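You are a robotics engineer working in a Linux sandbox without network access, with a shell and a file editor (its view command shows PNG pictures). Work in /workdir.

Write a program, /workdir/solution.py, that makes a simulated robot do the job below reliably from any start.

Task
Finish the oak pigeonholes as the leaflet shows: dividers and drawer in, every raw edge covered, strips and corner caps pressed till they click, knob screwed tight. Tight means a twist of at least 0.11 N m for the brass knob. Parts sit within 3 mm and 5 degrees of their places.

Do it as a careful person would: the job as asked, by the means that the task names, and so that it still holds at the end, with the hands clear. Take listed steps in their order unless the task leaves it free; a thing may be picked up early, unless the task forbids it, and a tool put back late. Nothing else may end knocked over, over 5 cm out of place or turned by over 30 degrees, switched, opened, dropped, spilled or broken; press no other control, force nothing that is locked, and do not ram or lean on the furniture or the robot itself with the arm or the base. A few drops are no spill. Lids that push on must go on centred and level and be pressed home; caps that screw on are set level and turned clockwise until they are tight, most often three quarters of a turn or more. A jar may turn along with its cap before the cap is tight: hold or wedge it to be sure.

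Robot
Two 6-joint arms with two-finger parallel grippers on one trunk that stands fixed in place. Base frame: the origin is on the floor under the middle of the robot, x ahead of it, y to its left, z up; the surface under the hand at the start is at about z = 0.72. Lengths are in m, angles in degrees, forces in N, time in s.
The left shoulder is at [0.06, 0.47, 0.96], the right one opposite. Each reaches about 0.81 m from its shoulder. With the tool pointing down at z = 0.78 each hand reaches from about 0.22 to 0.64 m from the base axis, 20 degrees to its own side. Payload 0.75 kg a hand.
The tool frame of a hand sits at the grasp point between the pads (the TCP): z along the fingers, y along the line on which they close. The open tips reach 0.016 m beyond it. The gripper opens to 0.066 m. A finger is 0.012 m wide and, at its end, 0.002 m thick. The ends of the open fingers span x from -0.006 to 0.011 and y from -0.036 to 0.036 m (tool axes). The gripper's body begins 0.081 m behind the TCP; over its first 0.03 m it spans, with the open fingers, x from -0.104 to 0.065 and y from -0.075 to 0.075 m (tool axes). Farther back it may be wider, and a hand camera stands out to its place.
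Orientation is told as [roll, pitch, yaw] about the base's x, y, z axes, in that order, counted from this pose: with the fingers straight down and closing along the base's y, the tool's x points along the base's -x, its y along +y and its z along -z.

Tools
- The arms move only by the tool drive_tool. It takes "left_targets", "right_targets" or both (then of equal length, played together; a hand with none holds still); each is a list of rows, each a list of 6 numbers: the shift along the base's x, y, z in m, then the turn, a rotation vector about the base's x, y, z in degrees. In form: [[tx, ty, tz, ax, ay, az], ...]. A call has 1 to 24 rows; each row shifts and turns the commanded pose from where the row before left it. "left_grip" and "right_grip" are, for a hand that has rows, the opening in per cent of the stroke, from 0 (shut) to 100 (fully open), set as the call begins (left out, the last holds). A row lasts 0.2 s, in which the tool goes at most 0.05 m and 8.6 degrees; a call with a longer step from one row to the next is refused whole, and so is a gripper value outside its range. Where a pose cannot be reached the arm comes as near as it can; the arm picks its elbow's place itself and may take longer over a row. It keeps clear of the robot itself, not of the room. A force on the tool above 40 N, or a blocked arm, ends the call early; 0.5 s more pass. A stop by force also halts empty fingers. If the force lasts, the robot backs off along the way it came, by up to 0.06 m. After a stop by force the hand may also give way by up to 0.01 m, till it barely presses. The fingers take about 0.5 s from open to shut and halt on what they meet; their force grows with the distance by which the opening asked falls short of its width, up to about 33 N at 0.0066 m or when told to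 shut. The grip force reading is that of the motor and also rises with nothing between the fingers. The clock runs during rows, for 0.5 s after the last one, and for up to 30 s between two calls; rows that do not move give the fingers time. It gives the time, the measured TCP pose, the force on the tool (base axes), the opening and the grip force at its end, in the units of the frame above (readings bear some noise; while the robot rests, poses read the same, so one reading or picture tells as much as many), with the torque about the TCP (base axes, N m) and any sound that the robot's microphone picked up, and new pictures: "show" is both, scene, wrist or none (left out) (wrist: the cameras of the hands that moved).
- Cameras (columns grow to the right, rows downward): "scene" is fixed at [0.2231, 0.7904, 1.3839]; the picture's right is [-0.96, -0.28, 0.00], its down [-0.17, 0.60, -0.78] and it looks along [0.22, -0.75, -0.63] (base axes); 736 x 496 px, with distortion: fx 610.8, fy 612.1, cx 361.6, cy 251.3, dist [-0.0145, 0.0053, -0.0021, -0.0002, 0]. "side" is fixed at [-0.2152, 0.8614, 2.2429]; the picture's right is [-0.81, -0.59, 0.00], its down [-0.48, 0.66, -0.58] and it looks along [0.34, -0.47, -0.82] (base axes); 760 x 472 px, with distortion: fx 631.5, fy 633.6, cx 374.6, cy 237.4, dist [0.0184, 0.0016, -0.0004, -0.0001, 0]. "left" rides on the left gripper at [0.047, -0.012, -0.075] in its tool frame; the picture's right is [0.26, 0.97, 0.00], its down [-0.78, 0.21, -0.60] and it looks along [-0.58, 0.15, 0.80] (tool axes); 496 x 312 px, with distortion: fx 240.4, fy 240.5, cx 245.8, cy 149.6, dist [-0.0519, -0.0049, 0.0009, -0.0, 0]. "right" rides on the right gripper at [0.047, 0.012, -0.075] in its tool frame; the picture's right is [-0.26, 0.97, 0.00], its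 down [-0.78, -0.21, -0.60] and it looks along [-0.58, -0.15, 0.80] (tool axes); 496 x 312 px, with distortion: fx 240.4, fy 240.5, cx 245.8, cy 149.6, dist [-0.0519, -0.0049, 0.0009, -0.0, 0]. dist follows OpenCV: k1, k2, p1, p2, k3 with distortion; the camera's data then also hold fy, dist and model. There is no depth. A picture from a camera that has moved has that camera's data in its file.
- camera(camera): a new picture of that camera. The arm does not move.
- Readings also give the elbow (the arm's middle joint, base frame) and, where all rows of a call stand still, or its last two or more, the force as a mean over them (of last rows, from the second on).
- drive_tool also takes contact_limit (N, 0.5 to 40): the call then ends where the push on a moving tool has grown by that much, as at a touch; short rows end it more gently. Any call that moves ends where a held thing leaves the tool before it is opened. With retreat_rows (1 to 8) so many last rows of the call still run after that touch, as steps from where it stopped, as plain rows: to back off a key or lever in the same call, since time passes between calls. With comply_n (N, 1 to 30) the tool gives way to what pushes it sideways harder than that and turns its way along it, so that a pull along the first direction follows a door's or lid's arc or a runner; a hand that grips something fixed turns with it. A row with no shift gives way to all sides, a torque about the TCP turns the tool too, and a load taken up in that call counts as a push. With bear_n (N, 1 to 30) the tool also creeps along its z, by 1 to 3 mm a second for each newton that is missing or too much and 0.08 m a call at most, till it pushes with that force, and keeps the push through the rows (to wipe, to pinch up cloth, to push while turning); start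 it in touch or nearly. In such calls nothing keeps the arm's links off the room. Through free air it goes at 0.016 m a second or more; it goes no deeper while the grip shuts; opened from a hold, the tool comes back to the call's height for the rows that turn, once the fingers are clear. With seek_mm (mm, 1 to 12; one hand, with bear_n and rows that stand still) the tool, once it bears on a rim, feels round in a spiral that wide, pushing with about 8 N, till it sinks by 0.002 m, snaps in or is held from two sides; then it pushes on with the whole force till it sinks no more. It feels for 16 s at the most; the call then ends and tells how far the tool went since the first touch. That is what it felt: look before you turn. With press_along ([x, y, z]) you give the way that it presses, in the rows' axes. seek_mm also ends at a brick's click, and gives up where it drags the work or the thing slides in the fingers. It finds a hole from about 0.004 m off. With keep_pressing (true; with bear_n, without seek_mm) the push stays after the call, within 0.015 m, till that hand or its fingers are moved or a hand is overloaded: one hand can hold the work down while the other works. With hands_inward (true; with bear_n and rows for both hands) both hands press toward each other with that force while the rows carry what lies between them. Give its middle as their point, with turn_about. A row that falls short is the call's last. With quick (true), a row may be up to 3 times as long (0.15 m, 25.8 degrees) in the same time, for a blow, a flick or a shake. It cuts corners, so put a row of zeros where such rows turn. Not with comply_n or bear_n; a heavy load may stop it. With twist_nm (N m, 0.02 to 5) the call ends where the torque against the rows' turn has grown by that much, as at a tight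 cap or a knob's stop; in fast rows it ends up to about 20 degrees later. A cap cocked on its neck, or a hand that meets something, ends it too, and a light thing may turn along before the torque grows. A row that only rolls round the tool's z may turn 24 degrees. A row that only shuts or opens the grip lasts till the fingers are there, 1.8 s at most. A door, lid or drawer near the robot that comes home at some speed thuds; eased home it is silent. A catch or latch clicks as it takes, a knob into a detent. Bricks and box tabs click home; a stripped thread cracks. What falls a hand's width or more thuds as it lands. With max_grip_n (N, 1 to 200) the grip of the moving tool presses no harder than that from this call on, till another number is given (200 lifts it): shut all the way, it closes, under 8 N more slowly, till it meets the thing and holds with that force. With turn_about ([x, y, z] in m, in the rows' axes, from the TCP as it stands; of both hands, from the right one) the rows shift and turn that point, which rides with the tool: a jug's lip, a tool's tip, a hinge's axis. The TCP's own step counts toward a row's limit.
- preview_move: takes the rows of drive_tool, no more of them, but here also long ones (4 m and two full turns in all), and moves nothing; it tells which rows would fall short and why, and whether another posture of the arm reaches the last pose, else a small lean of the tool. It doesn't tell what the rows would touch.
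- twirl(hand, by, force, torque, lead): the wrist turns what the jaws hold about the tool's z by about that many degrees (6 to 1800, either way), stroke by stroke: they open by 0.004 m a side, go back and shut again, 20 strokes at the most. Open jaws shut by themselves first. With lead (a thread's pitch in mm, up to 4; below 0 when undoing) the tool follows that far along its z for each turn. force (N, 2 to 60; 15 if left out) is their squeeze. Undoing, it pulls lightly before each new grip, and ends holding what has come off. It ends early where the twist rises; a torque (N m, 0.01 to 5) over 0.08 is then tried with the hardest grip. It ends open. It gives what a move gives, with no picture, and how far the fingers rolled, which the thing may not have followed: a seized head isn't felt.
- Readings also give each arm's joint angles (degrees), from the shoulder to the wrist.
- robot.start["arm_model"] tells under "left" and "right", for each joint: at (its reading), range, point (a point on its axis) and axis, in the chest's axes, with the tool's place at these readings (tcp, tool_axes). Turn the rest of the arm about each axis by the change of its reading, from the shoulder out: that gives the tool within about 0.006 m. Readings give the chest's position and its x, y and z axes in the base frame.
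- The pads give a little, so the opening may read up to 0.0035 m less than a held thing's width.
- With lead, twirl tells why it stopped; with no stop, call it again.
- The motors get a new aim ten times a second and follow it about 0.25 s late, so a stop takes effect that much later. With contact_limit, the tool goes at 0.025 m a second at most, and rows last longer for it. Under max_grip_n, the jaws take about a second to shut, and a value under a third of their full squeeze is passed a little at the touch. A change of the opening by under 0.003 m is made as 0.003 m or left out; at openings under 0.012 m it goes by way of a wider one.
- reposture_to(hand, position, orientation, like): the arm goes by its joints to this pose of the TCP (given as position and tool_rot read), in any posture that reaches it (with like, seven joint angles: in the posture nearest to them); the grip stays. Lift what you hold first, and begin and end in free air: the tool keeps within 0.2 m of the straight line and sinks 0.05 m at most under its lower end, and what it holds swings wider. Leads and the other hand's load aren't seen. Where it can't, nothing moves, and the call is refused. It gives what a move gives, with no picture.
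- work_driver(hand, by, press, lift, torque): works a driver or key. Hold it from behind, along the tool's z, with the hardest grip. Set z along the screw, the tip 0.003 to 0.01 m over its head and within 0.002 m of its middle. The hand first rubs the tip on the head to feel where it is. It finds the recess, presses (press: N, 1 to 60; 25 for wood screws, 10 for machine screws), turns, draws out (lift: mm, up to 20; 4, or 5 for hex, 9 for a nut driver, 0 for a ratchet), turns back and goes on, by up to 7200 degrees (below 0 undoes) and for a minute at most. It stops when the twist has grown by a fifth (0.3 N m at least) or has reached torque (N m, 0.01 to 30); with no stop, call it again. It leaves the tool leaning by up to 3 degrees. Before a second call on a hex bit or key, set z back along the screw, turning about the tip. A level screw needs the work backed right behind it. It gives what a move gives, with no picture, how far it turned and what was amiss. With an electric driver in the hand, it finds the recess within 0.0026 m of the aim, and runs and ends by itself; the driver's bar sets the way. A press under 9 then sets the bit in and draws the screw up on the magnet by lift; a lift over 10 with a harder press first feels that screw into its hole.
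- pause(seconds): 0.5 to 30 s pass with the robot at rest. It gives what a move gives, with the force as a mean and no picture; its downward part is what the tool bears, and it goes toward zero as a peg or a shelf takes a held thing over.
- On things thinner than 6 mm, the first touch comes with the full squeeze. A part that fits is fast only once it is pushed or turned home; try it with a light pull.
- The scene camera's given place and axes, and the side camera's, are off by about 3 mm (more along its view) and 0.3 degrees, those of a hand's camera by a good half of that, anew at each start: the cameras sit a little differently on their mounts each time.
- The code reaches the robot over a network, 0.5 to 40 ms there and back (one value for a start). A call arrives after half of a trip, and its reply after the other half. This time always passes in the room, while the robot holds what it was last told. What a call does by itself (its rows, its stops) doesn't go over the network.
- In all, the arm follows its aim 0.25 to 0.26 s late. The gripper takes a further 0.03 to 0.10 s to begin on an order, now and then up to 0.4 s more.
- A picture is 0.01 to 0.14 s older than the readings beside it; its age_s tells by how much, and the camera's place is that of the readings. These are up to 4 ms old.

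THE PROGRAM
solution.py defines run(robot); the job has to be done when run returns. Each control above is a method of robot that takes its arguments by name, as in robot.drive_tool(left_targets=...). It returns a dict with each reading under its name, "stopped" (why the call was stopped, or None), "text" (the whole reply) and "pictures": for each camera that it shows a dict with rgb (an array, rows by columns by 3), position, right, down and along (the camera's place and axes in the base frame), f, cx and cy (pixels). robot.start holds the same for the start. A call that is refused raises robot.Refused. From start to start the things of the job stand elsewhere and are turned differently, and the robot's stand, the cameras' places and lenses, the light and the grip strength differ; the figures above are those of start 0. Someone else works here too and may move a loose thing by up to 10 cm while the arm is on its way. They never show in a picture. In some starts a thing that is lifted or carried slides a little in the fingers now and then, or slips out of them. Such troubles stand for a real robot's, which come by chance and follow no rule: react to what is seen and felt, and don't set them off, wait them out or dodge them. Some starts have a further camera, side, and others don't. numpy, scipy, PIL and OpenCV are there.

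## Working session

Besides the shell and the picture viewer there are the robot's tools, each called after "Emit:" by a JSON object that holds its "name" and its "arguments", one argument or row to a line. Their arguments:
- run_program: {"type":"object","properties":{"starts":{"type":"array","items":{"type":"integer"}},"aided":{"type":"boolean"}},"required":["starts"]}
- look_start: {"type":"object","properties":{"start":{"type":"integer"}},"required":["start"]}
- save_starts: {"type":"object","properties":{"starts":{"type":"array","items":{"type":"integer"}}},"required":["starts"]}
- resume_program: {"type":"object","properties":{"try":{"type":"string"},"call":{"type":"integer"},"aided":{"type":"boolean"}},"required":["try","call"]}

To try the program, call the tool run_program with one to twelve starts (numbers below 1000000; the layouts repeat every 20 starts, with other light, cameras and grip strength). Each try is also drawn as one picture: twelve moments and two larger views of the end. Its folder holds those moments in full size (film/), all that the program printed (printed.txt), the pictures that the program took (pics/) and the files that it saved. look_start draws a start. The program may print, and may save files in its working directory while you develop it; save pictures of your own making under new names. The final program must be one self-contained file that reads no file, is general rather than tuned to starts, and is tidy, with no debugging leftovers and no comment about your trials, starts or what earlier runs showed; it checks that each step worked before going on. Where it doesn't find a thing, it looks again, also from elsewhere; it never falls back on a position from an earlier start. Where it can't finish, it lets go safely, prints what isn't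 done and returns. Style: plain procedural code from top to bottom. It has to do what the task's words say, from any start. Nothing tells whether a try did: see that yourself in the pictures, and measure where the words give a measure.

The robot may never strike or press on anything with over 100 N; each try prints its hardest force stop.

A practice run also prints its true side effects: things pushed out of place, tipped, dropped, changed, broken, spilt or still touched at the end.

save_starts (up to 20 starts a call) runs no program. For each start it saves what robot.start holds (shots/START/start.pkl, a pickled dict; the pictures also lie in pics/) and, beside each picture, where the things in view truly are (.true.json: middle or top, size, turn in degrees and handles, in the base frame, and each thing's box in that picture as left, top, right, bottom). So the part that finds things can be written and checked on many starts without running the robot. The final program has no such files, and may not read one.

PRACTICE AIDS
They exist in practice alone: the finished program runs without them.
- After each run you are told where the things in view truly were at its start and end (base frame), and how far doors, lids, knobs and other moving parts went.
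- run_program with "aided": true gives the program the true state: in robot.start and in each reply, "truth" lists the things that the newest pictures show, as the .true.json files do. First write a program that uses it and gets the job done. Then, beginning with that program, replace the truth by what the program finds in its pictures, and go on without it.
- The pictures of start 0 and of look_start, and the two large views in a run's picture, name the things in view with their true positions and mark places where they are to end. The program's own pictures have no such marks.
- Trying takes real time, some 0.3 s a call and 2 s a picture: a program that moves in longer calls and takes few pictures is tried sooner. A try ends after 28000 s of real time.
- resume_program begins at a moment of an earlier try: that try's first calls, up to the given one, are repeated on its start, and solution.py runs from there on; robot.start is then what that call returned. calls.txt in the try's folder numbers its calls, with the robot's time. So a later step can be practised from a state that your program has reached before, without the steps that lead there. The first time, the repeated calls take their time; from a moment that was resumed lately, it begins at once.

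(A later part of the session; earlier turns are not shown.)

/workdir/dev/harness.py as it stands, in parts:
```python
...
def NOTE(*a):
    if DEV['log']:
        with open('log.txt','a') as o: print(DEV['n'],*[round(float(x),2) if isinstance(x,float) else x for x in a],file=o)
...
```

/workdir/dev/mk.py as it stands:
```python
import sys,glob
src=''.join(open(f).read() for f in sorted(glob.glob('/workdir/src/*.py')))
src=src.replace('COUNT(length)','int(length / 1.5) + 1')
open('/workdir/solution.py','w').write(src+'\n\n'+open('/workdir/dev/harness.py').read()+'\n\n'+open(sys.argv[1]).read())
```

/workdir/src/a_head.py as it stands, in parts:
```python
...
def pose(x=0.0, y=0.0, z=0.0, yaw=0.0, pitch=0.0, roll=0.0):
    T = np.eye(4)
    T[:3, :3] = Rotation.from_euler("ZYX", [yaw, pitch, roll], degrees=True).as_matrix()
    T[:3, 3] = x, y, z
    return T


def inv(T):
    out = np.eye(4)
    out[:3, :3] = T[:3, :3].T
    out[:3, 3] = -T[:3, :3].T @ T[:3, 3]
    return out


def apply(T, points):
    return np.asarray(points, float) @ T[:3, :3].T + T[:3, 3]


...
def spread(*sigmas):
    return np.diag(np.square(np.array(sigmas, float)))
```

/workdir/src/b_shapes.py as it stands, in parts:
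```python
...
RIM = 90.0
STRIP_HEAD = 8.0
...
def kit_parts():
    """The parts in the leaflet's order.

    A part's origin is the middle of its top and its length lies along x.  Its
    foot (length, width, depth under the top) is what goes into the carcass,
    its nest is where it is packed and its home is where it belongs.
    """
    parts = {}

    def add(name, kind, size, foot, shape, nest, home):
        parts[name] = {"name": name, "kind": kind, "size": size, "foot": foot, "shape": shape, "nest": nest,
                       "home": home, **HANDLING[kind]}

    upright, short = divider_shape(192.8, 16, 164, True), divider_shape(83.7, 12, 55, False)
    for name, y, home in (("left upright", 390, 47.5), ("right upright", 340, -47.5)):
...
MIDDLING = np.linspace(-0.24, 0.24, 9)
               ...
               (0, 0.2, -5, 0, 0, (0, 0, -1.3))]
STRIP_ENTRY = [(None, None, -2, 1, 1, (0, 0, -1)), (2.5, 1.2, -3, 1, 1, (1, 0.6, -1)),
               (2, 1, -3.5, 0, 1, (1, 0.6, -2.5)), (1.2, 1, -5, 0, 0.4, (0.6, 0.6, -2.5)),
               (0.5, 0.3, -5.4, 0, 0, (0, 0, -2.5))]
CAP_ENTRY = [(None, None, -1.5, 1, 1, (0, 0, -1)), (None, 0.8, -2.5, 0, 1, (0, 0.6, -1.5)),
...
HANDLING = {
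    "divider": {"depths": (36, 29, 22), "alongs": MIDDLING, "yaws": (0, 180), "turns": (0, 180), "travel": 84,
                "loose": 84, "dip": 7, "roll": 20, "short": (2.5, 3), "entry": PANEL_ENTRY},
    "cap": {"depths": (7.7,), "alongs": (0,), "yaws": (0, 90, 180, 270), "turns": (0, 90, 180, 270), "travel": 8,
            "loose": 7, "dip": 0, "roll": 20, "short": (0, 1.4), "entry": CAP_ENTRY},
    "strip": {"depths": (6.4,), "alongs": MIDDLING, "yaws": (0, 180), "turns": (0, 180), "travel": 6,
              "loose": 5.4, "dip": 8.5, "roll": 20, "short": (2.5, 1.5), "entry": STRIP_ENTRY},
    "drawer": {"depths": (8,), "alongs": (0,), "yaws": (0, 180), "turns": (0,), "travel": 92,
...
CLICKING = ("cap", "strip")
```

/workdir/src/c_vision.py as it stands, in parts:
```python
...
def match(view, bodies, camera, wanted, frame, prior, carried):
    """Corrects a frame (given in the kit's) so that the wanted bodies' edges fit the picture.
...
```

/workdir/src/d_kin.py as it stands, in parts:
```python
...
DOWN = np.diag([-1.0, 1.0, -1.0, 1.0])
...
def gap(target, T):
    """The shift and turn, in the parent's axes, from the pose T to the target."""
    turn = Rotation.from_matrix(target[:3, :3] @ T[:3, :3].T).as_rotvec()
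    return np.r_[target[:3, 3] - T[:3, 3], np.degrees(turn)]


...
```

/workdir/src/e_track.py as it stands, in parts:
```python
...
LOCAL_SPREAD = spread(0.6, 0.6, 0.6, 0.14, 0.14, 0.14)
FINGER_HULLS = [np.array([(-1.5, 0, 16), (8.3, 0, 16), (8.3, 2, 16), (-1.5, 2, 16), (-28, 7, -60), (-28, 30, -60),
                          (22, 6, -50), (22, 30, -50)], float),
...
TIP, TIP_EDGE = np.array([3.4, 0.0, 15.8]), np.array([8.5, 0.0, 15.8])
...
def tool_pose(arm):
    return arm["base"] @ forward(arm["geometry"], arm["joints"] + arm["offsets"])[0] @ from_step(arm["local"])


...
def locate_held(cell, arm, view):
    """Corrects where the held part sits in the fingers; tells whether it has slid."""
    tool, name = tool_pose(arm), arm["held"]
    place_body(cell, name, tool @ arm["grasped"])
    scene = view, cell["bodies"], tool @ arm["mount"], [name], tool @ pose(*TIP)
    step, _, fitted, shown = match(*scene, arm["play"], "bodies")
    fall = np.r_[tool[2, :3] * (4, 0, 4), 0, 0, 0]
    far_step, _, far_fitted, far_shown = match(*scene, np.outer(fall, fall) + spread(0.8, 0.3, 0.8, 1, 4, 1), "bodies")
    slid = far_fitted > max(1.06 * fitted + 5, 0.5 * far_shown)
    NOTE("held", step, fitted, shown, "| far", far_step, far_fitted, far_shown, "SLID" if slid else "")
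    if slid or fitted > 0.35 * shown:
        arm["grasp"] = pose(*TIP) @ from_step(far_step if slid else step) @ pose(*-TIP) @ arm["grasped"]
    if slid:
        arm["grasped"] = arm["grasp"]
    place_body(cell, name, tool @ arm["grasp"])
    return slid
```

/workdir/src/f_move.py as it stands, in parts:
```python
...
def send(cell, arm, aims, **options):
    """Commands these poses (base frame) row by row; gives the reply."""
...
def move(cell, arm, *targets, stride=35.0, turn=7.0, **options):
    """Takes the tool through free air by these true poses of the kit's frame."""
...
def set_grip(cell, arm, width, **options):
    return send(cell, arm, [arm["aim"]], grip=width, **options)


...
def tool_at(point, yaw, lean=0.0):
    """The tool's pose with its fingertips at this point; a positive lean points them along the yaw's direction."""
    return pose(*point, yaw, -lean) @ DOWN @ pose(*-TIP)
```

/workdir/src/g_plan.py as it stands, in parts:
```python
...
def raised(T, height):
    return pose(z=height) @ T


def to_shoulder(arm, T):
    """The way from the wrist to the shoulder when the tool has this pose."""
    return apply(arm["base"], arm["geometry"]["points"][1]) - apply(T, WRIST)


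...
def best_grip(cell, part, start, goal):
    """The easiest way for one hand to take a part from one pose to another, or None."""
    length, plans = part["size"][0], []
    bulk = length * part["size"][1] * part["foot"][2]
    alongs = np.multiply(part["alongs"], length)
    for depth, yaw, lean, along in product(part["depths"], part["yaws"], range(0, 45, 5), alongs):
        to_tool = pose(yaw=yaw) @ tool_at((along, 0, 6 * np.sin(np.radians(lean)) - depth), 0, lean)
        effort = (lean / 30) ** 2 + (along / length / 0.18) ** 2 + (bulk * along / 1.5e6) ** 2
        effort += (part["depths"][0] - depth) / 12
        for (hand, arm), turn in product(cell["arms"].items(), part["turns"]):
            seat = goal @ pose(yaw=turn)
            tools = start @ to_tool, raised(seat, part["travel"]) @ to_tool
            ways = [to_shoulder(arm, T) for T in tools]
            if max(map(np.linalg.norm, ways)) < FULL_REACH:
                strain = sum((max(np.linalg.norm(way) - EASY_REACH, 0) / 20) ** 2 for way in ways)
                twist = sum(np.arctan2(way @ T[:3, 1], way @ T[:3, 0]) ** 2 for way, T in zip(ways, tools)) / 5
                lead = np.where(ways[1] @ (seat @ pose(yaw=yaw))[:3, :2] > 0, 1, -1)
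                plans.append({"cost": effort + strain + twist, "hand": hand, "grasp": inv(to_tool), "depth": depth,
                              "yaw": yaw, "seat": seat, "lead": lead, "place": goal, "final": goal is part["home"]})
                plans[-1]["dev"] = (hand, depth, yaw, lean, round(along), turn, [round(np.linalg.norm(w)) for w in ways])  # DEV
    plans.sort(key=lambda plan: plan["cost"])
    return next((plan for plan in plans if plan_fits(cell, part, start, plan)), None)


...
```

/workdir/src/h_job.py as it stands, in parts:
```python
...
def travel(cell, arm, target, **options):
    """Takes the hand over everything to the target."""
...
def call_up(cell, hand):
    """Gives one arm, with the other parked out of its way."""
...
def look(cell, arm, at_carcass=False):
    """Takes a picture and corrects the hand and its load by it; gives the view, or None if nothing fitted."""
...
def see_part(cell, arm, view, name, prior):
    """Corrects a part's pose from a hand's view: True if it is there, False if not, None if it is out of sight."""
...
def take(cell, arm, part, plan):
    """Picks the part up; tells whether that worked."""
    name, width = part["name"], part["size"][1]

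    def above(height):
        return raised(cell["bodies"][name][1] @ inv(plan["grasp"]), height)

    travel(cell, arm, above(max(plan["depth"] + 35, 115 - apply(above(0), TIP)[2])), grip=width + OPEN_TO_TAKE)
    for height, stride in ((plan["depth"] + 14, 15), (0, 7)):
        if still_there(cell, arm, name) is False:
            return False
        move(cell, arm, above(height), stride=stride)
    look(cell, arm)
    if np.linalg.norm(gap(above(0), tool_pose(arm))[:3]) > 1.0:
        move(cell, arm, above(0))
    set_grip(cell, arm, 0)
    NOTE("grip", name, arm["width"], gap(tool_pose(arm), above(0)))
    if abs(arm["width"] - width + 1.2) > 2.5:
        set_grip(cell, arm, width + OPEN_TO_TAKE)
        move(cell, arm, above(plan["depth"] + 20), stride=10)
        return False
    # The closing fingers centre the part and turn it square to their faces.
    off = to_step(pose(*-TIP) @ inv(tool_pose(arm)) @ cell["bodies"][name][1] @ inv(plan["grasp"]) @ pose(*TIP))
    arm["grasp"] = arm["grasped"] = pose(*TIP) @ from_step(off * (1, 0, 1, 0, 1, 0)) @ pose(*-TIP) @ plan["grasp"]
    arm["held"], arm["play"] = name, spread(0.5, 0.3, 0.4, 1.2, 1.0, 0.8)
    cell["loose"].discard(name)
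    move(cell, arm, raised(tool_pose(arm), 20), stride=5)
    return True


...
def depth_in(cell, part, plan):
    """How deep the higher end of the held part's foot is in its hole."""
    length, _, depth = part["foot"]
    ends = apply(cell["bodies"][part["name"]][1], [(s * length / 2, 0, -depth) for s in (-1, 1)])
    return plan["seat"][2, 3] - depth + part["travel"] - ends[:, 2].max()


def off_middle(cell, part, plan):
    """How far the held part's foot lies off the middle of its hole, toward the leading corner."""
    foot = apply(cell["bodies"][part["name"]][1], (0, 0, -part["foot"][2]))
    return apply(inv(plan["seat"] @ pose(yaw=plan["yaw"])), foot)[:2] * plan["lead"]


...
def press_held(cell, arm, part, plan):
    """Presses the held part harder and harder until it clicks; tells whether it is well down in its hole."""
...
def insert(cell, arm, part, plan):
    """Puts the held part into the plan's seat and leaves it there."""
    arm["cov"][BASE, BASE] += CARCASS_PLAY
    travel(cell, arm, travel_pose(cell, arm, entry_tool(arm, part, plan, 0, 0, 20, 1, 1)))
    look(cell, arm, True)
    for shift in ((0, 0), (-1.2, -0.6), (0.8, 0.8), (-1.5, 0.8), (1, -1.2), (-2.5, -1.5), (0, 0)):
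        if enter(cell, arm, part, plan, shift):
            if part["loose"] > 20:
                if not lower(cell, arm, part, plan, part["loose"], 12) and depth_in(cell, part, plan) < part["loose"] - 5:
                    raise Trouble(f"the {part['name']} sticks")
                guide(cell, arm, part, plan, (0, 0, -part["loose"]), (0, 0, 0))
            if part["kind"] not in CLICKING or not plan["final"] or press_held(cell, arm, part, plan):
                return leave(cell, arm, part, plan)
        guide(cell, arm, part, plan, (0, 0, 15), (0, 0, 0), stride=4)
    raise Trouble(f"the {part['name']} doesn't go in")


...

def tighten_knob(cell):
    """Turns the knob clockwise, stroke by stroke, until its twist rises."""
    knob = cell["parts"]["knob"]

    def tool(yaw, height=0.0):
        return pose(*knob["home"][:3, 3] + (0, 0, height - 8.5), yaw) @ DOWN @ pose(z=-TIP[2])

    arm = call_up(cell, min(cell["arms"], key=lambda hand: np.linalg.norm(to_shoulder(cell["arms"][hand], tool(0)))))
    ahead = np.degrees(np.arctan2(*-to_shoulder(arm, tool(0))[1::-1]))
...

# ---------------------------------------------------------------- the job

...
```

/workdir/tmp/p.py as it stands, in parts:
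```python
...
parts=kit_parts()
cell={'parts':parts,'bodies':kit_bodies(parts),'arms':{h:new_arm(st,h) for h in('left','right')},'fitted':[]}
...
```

```bash
cd /workdir; cat dev/view.py tmp/v.py dev/lib0.py; grep -n watch runs/020_start21/log.txt | cut -c1-100 | head -20
```

```text
import sys; sys.path.insert(0,'/workdir/dev')
from lib0 import *
run=sys.argv[1]; k=float(sys.argv[2]); cols=int(sys.argv[3]); Rp=replies(run); S=states(run); ims=[]
args=sys.argv[4:]
crop=None
if args and args[0].startswith('crop='): crop=[int(x) for x in args.pop(0)[5:].split(',')]
ids=[]
for a in args:
    raw=a.endswith('r'); a=a.rstrip('r')
    if '-' in a:
        lo,hi=map(int,a.split('-')); ids+=[(n,raw) for n in sorted(Rp) if lo<=n<=hi and Rp[n][2]['pictures']]
    else: ids.append((int(a),raw))
for n,raw in ids:
    for h,p in Rp[n][2]['pictures'].items():
        if raw or n not in S or h not in('left','right'):
            im=cv2.resize(p['rgb'][...,::-1],None,fx=k,fy=k,interpolation=cv2.INTER_CUBIC)
        else:
            c=fatten(S[n]); a=c['arms'][h]
            im=overlay(hand_view(a,p),c['bodies'],tool_pose(a)@a['mount'],k)
        if crop: im=im[int(crop[1]*k):int(crop[3]*k),int(crop[0]*k):int(crop[2]*k)].copy()
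        cv2.putText(im,f'{n}{h[0]}',(5,20),0,.6,(0,0,255),2); ims.append(im)
grid(ims,cols)
import sys; sys.path.insert(0,'/workdir/dev')
from lib0 import *
k=float(sys.argv[1]); cols=int(sys.argv[2]); crop=[int(x) for x in sys.argv[3].split(',')]; ims=[]
for a in sys.argv[4:]:
    run,n=a.split(':'); raw=n.endswith('r'); n=int(n.rstrip('r')); R=replies(run); S=states(run)
    for h,p in R[n][2]['pictures'].items():
        if raw: im=cv2.resize(p['rgb'][...,::-1],None,fx=k,fy=k,interpolation=cv2.INTER_CUBIC)
        else:
            c=fatten(S[n]); a=c['arms'][h]; im=overlay(hand_view(a,p),c['bodies'],tool_pose(a)@a['mount'],k)
        im=im[int(crop[1]*k):int(crop[3]*k),int(crop[0]*k):int(crop[2]*k)].copy(); cv2.putText(im,f'{run[4:]} {n}',(5,20),0,.6,(0,0,255),2); ims.append(im)
grid(ims,cols)
import glob
_cnt={'rec':None,'play':None}
def COUNT(length):
    if _cnt['play'] is not None: return next(_cnt['play'])
    c=int(length/1.5)+1
    if _cnt['rec'] is not None: _cnt['rec'].append(c)
    return c
for _f in sorted(glob.glob('/workdir/src/*.py')): exec(compile(open(_f).read(),_f,'exec'))
np.set_printoptions(precision=2,suppress=True,linewidth=170)
KIT0=pose(453,-15,738)
def overlay(view,bodies,camera,k=1.5,wanted=None,label=None,spacing=3,mask=False):
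    e=outline(view,bodies,camera,wanted or list(bodies),spacing)
    rgb=view['rgb'].astype(np.uint8)[...,::-1].copy()
    if mask: rgb[view['robot']>0,0]=120
    im=cv2.resize(rgb,None,fx=k,fy=k,interpolation=cv2.INTER_CUBIC)
    if len(e['id']):
        off,sc,hid=edge_candidates(view,e,4,2)
        ok=((np.abs(off)<1)&(sc>.3)).any(1)
        for p,o,h in zip(e['pixel'],ok,hid):
            q=np.round((p+.5)*k-.5).astype(int)
            if not h: im[q[1]:q[1]+(2 if k>1.2 else 1),q[0]:q[0]+(2 if k>1.2 else 1)]=(0,255,0) if o else (255,0,255)
    if label: cv2.putText(im,label,(5,20),0,.6,(0,0,255),2)
    return im
def grid(ims,cols,name='/workdir/tmp/m.png'):
    ims=list(ims); H=max(i.shape[0] for i in ims); W=max(i.shape[1] for i in ims)
    ims=[np.pad(i,((0,H-i.shape[0]),(0,W-i.shape[1]),(0,0))) for i in ims]
    while len(ims)%cols: ims.append(ims[0]*0)
    cv2.imwrite(name,np.vstack([np.hstack(ims[j:j+cols]) for j in range(0,len(ims),cols)]))
exec(open('/workdir/dev/harness.py').read())
def rundir(run): return sorted(glob.glob(f'/workdir/runs/{run}*'))[0]
def replies(run): return {n:(name,k,r) for n,name,k,r in stream(rundir(run)+'/replies.pkl')}
def states(run): return {n:s for n,t,s in stream(rundir(run)+'/states.pkl')}
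135:94 watch (np.float64(-2.5), np.float64(-1.5), -2, 1, 1)
137:96 watch (2.5, 1.2, -3, 1, 1)
139:98 watch (2, 1, -3.5, 0, 1)
141:100 watch (1.2, 1, -5, 0, 0.4)
143:102 watch (0.5, 0.3, -5.4, 0, 0)
172:122 watch (np.float64(-2.5), np.float64(-1.5), -2, 1, 1)
174:124 watch (2.5, 1.2, -3, 1, 1)
176:126 watch (2, 1, -3.5, 0, 1)
178:128 watch (1.2, 1, -5, 0, 0.4)
180:130 watch (0.5, 0.3, -5.4, 0, 0)
```

```bash
cd /workdir; python3 dev/view.py 020_start21 1.6 2 94r 96r 98r 102r
```

```text
(no output)
```

View /workdir/tmp/m.png

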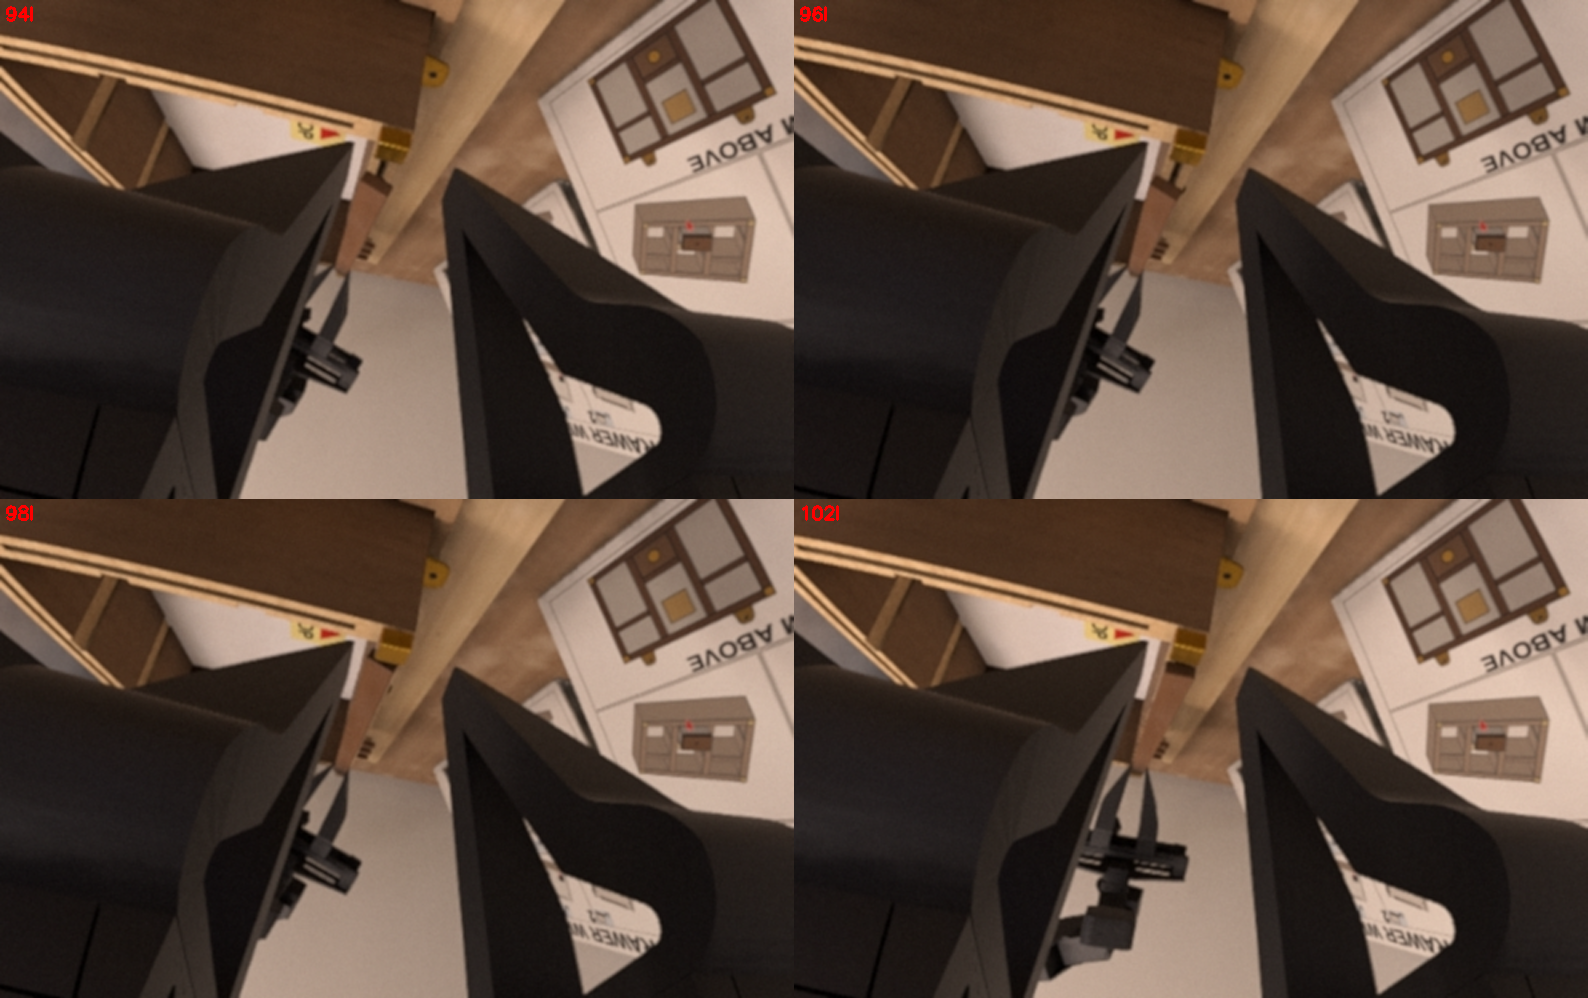

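```bash
cd /workdir; python3 tmp/v.py 4 3 170,0,300,130 020_start25:171r 020_start25:186r 020_start25:132r 020_start25:171 020_start25:186 020_start25:132 2>&1 | tail -3; grep -n "entered" runs/020_start25/log.txt | head
```

```text
40:27 entered far right cap 6.65 of 7
72:48 entered far right cap 7.32 of 7
106:71 entered far left cap 6.34 of 7
143:97 entered far strip 3.21 of 5.4
160:109 entered far strip 3.65 of 5.4
192:132 entered far strip 3.92 of 5.4
225:156 entered far strip 3.28 of 5.4
245:171 entered far strip 2.79 of 5.4
265:186 entered far strip 2.95 of 5.4
285:201 entered far strip 2.98 of 5.4
```

View /workdir/tmp/m.png

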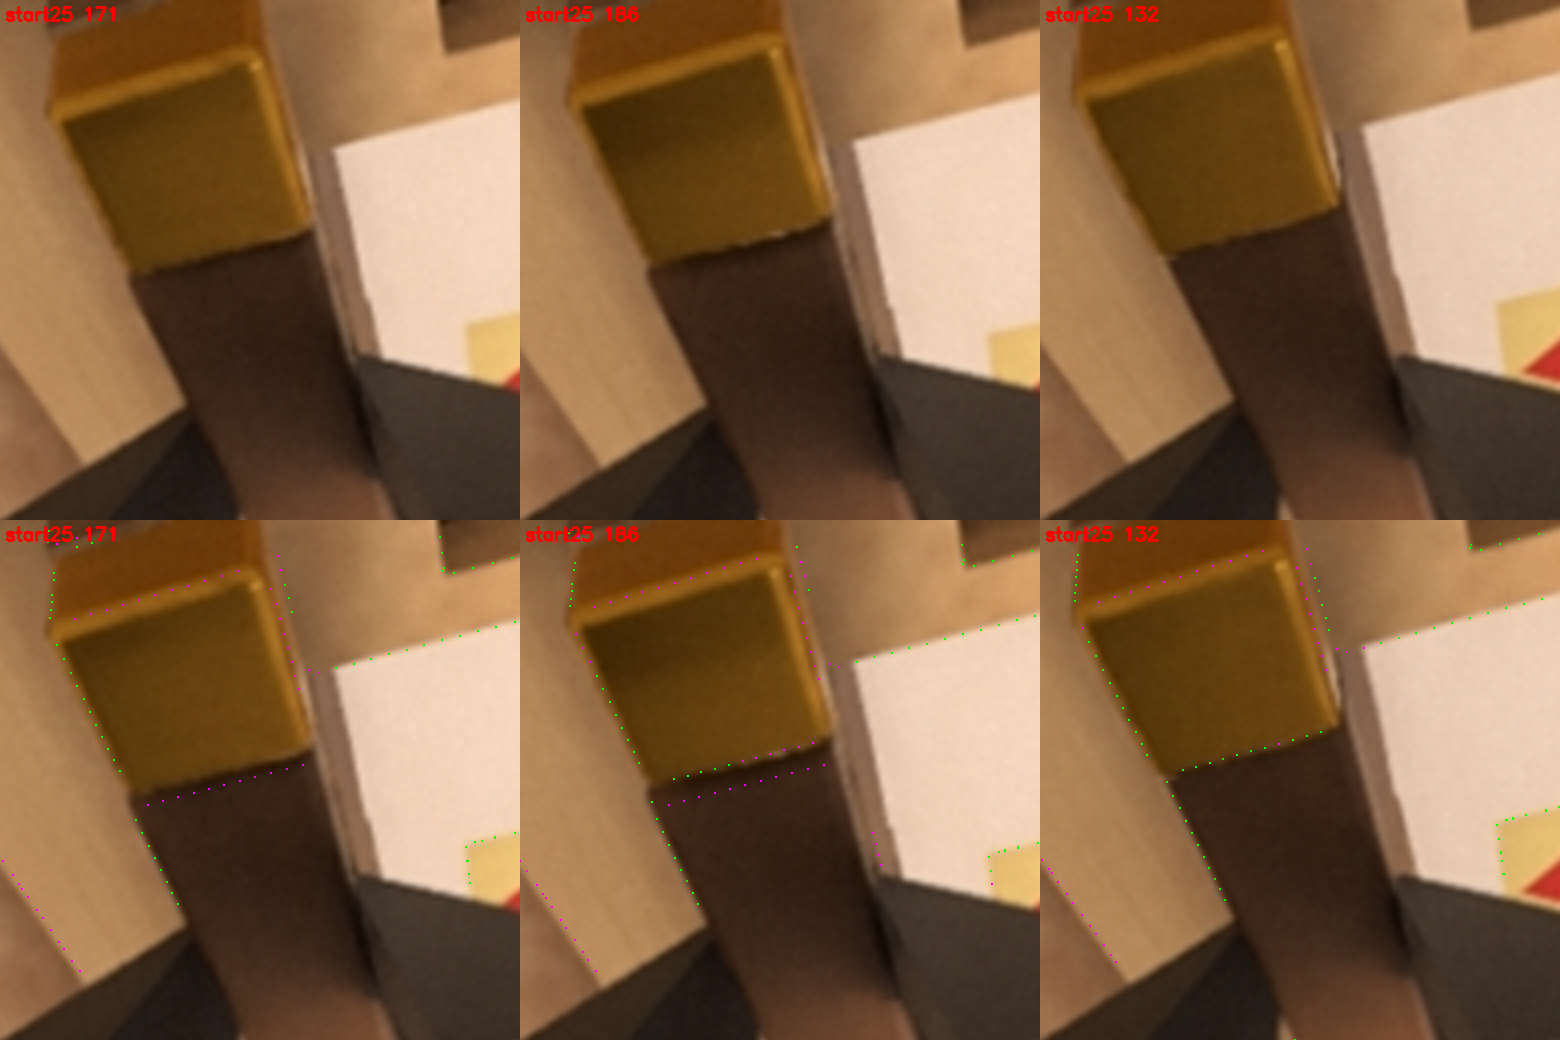

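```bash
cd /workdir; cp -r src old/src_ctx5; python3 - <<'EOF'
import re
def sub(f,a,b,n=1):
    s=open(f).read(); assert s.count(a)>=1,(f,a); s=s.replace(a,b) if n==0 else s.replace(a,b,n); open(f,'w').write(s)
f='src/b_shapes.py'
sub(f,'''                       "home": home, **HANDLING[kind]}
''','''                       "home": home, "hold": 0.0, **HANDLING[kind]}
        if kind == "strip":
            parts[name].update(hold=29 - size[0] / 2, dip=6 + 0.04 * size[0])
''')
sub(f,'''    its nest is where it is packed and its home is where it belongs.
''','''    its nest is where it is packed and its home is where it belongs.  It is held
    by its middle, but a strip by the end that goes in first.
''')
sub(f,'''STRIP_ENTRY = [(None, None, -2, 1, 1, (0, 0, -1)), (2.5, 1.2, -3, 1, 1, (1, 0.6, -1)),
               (2, 1, -3.5, 0, 1, (1, 0.6, -2.5)), (1.2, 1, -5, 0, 0.4, (0.6, 0.6, -2.5)),
               (0.5, 0.3, -5.4, 0, 0, (0, 0, -2.5))]''','''STRIP_ENTRY = [(None, None, -2, 1, 1, (0, 0, -1.3)), (2.5, 1, -3, 1, 1, (1.2, 0.6, -1.8)),
               (2, 1, -3.5, 0, 1, (1.2, 0.6, -2.5)), (1.2, 1, -5, 0, 0.4, (0.8, 0.6, -2.5)),
               (0.5, 0.3, -5.4, -0.15, 0, (0, 0, -2.5))]''')
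sub(f,'''    "strip": {"depths": (6.4,), "alongs": MIDDLING, "yaws": (0, 180), "turns": (0, 180), "travel": 6,
              "loose": 5.4, "dip": 8.5, "roll": 20, "short": (2.5, 1.5), "entry": STRIP_ENTRY},''','''    "strip": {"depths": (6.4,), "alongs": (0, 0.07), "yaws": (0, 180), "turns": (0, 180), "travel": 6,
              "loose": 5.4, "roll": 20, "short": (3.7, 2.2), "entry": STRIP_ENTRY},''')
f='src/g_plan.py'
sub(f,'tool_at((along, 0, 6 * np.sin','tool_at((part["hold"] + along, 0, 6 * np.sin')
sub(f,'''                plans.append({"cost"''','''                lead[0] = np.sign(part["hold"]) or lead[0]
                plans.append({"cost"''')
f='src/e_track.py'
sub(f,'''    far_step, _, far_fitted, far_shown = match(*scene, np.outer(fall, fall) + spread(0.8, 0.3, 0.8, 1, 4, 1), "bodies")
''','''    far_step, _, far_fitted, far_shown = match(*scene, np.outer(fall, fall) + arm["play"] * SLACKER, "bodies")
''')
sub(f,'''FINGER_HULLS =''','''SLACKER = spread(1.6, 1, 2, 0.8, 4, 1.2)
FINGER_HULLS =''')
f='src/h_job.py'
sub(f,'spread(0.5, 0.3, 0.4, 1.2, 1.0, 0.8)','spread(0.5, 0.3, 0.4, 1.2, 0.25 if part["hold"] else 1.0, 0.8)')
sub(f,'''    """How deep the higher end of the held part's foot is in its hole."""
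    length, _, depth = part["foot"]
    ends = apply(cell["bodies"][part["name"]][1], [(s * length / 2, 0, -depth) for s in (-1, 1)])
''','''    """How deep the held part's foot is in its hole: at the end that is held, or else at the higher end."""
    length, _, depth = part["foot"]
    ends = [(part["hold"] or s * length / 2, 0, -depth) for s in (-1, 1)]
    ends = apply(cell["bodies"][part["name"]][1] @ pose(yaw=plan["yaw"]), ends)
''')
sub(f,'''    foot = apply(cell["bodies"][part["name"]][1], (0, 0, -part["foot"][2]))
    return apply(inv(plan["seat"] @ pose(yaw=plan["yaw"])), foot)[:2] * plan["lead"]
''','''    foot = pose(yaw=plan["yaw"]) @ pose(part["hold"], 0, -part["foot"][2])
    return (inv(plan["seat"] @ foot) @ cell["bodies"][part["name"]][1] @ foot)[:2, 3] * plan["lead"]
''')
sub(f,'''            if part["kind"] not in CLICKING or not plan["final"] or press_held(cell, arm, part, plan):''','''            if part["kind"] != "cap" or not plan["final"] or press_held(cell, arm, part, plan):''')
s=open(f).read(); a=s.index('def tighten_knob'); b=s.index('# ---------------------------------------------------------------- the job')
s=s[:a]+'''# ---------------------------------------------------------------- the knob

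STROKE, KNOB_OPENING, TIGHT_TWIST = 176.0, 38.0, 0.15


def roll(cell, arm, angle, sink=0.0, **options):
    """Turns the last joint alone, with the aim lowered by some mm meanwhile; gives the angle turned and the reply."""
    start, before = arm["aim"], arm["joints"][5]
    aims = [raised(start, -sink) @ pose(yaw=yaw) for yaw in np.linspace(0, angle, 23)]
    reply = send(cell, arm, aims + [start @ pose(yaw=angle)], **options)
    return abs(arm["joints"][5] - before), reply


def tighten_knob(cell):
    """Turns the knob clockwise, stroke by stroke, until a stroke gets nowhere against the twist."""
    home = cell["parts"]["knob"]["home"]

    def tool(yaw, height):
        return pose(*home[:2, 3], RIM + STRIP_HEAD + height, yaw) @ DOWN @ pose(z=-TIP[2])

    arm = call_up(cell, min(cell["arms"], key=lambda hand: np.linalg.norm(to_shoulder(cell["arms"][hand], home @ DOWN))))
    ahead = np.degrees(np.arctan2(*-to_shoulder(arm, tool(0, 0))[1::-1]))
    travel(cell, arm, tool(ahead, 45), grip=KNOB_OPENING + 8)
    look(cell, arm, True)
    move(cell, arm, tool(ahead + STROKE / 2, 45))
    for stroke in range(26):
        start = tool(ahead + STROKE / 2, max(9 - 0.3 * stroke, 5.5))
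        look(cell, arm, True)
        for _ in range(3):
            if np.any(np.abs(gap(start, tool_pose(arm))[:3]) > (1.3, 1.3, 3)):
                move(cell, arm, start, stride=8)
        set_grip(cell, arm, 0)
        NOTE("knob gripped", stroke, arm["width"], gap(tool_pose(arm), start), cell["reply"][arm["hand"] + "_grasp_force"], cell["reply"][arm["hand"] + "_ft_torque"])
        turned, reply = roll(cell, arm, STROKE, 3.0, twist_nm=TIGHT_TWIST) if arm["width"] > 20 else (0, {"stopped": None})
        NOTE("knob turned", turned, arm["width"], gap(tool_pose(arm), start), cell["reply"][arm["hand"] + "_force"], cell["reply"][arm["hand"] + "_ft_torque"], reply["stopped"], cell["heard"])
        set_grip(cell, arm, KNOB_OPENING)
        if reply["stopped"] and turned < 40:
            break
        roll(cell, arm, -turned)
    move(cell, arm, raised(tool_pose(arm), 40), stride=10)
    move(cell, arm, tool(ahead, 45))
    view = look(cell, arm, True)
    see_part(cell, arm, view, "knob", spread(0.6, 0.6, 3, 0.5, 0.5, 0.5))
    call_up(cell, "left")
    call_up(cell, "right")


'''+s[b:]
open(f,'w').write(s)
EOF
cat tmp/p.py; python3 tmp/p.py
```

```text
import sys; sys.path.insert(0,'/workdir/dev')
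from lib0 import *
st=pickle.load(open('shots/3/start.pkl','rb'))
parts=kit_parts()
cell={'parts':parts,'bodies':kit_bodies(parts),'arms':{h:new_arm(st,h) for h in('left','right')},'fitted':[]}
for a in cell['arms'].values(): a['base']=inv(KIT0)
def go(arm,T,trav=True):
    way=way_to(cell,arm,T) if trav else [T]
    if way is None: print('   NO WAY',to_step(T)); arm['joints']=joints_for(arm,T,np.array([40.,20,80,0,70,40]))[0]; return '!'
    p,_=joint_path(arm,way,35,7); arm['joints']=p[-1]; return f'{len(way)}/{len(p)}/{min(q[4] for q in p):.0f}'
for n,p in parts.items():
    for k in range(3):
        t=time.time(); plan=plan_carry(cell,p); arm=cell['arms'][plan['hand']]; o=[]
        for h,a in cell['arms'].items():
            if a is not arm: o.append(go(a,PARKED[h]))
        T=cell['bodies'][n][1]@inv(plan['grasp']); o.append(go(arm,raised(T,max(plan['depth']+35,115-apply(T,TIP)[2])))); go(arm,T,0)
        arm['held']=n; arm['grasp']=plan['grasp']
        o.append(go(arm,travel_pose(cell,arm,entry_tool(arm,p,plan,0,0,20,1,1)))); go(arm,plan['seat']@inv(plan['grasp']),0); arm['held']=None
        if plan['final'] and p['kind'] in('cap','strip','drawer'): o.append(go(arm,raised(pressing_pose(arm,plan['seat'][:3,3]),22)))
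        print(f'{n:22s}',round(plan['cost'],2),plan['dev'],to_step(plan['seat'])[:2],o)
        place_body(cell,n,plan['seat'])
        if plan['final']: cell['fitted'].append(n); break
left upright           0.63 ('left', 36, 0, 20, 0, 0, [385, 557]) [ 0.  47.5] ['3/9/71', '3/11/35', '3/17/23']
right upright          3.42 ('left', 36, 0, 5, 0, 180, [452, 543]) [-152.    0.] ['3/4/71', '3/14/57', '3/21/47']
right upright          0.33 ('right', 36, 180, 10, 0, 180, [487, 558]) [  0.  -47.5] ['3/18/61', '3/16/59', '3/20/49']
middle divider         0.74 ('left', 36, 0, 20, 0, 180, [470, 563]) [-32.   0.] ['3/14/62', '3/9/46', '3/21/35']
right divider          3.44 ('left', 36, 0, 5, 0, 180, [542, 543]) [-152.    0.] ['3/4/71', '3/18/55', '3/21/59']
right divider          0.32 ('right', 36, 180, 10, 0, 180, [487, 551]) [ 32.   -94.95] ['3/18/61', '3/16/59', '3/12/46']
left divider           3.37 ('left', 22, 0, 5, -5, 180, [418, 582]) [32.   94.95] ['3/18/61', '3/7/55', '3/21/45']
far right cap          4.75 ('left', 7.7, 0, 0, 0, 270, [297, 462]) [-102.    142.45] ['3/4/71', '3/17/51', '3/21/28']
far right cap          1.63 ('right', 7.7, 180, 35, 0, 180, [561, 491]) [ 102.   -142.45] ['3/17/60', '3/17/44', '3/18/19', '3/10/38']
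near right cap         4.85 ('left', 7.7, 0, 0, 0, 270, [313, 462]) [-102.    142.45] ['3/12/61', '3/6/51', '3/21/29']
near right cap         1.71 ('right', 7.7, 180, 35, 0, 270, [561, 354]) [-102.   -142.45] ['3/17/60', '3/17/44', '3/14/18', '3/13/36']
far left cap           0.77 ('left', 7.7, 0, 15, 0, 0, [288, 567]) [102.   142.45] ['3/10/49', '3/6/38', '3/15/16', '3/9/55']
near left cap          0.19 ('left', 7.7, 0, 0, 0, 270, [358, 462]) [-102.    142.45] ['3/4/71', '3/11/54', '3/21/35', '3/10/51']
far strip              1.33 ('right', 6.4, 0, 25, 0, 0, [288, 565]) [102.   0.] ['3/11/51', '3/9/33', '3/24/19', '3/13/31']
near strip             0.24 ('right', 6.4, 0, 5, 0, 0, [366, 453]) [-102.    0.] ['3/4/71', '3/12/31', '3/20/33', '3/9/55']
left wall strip        4.5 ('right', 6.4, 0, 25, 0, 0, [253, 562]) [ 0.  47.5] ['3/4/71', '3/12/30', '3/18/17']
left wall strip        0.3 ('left', 6.4, 0, 0, 0, 0, [556, 486]) [  0.   142.45] ['3/16/60', '3/12/70', '3/9/46', '3/10/59']
left upright strip     1.38 ('right', 6.4, 0, 30, 0, 0, [216, 554]) [ 0.  47.5] ['3/10/59', '3/9/25', '3/22/18', '3/12/43']
right upright strip    0.18 ('right', 6.4, 0, 0, 0, 0, [292, 533]) [  0.  -47.5] ['3/4/71', '3/16/42', '3/15/29', '3/11/66']
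right wall strip       0.12 ('right', 6.4, 0, 0, 0, 0, [282, 465]) [   0.   -142.45] ['3/4/71', '3/14/50', '3/14/27', '3/10/56']
left divider strip     3.85 ('right', 6.4, 0, 10, 0, 0, [490, 554]) [-32.   0.] ['3/4/71', '3/9/56', '3/19/43']
left divider strip     0.61 ('left', 6.4, 180, 15, 0, 0, [561, 543]) [32.   94.95] ['3/17/65', '3/16/63', '3/8/36', '3/11/59']
middle divider strip   0.23 ('right', 6.4, 0, 10, 0, 0, [478, 554]) [-32.   0.] ['3/11/59', '3/9/56', '3/19/42', '3/10/60']
right divider strip    0.2 ('right', 6.4, 0, 5, 0, 0, [487, 549]) [ 32.   -94.95] ['3/4/71', '3/15/58', '3/19/44', '3/12/65']
drawer                 0.62 ('left', 8, 0, 20, 0, 0, [412, 553]) [-66.   0.] ['3/11/64', '3/8/45', '3/19/38', '3/9/54']
knob                   0.26 ('left', 9, 315, 15, 0, 0, [335, 544]) [-66.   0.] ['3/4/71', '3/10/37', '3/14/18']
```

```bash
cd /workdir; grep -h CHECK runs/020_start22/log.txt runs/019_start15/log.txt | cut -c1-100 | tail -18; cat tmp/j1.py; python3 dev/mk.py tmp/j1.py; df -h /workdir | tail -1; du -sh runs
```

```text
10 == CHECK start clock 18.7 real 31 cpu 6
30 == CHECK staged far right cap clock 51.1 real 97 cpu 9
52 == CHECK far right cap clock 87.7 real 183 cpu 11
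74 == CHECK far left cap clock 126.1 real 264 cpu 14
10 == CHECK start clock 19.0 real 24 cpu 6
39 == CHECK left upright clock 63.2 real 102 cpu 10
56 == CHECK staged right upright clock 91.5 real 142 cpu 14
85 == CHECK right upright clock 142.8 real 229 cpu 18
115 == CHECK middle divider clock 190.5 real 327 cpu 21
152 == CHECK near strip clock 246.7 real 432 cpu 26
176 == CHECK left upright strip clock 284.0 real 512 cpu 28
200 == CHECK right upright strip clock 319.5 real 580 cpu 29
226 == CHECK middle divider strip clock 358.0 real 654 cpu 31
259 == CHECK drawer clock 408.2 real 748 cpu 33
279 == CHECK knob clock 439.0 real 800 cpu 37
376 == CHECK tight clock 785.3 real 1452 cpu 49
def run(robot):
    JOB(FRESH(robot))
/dev/vda        252G  2.8G   79G   4% /
1.3G	runs
```

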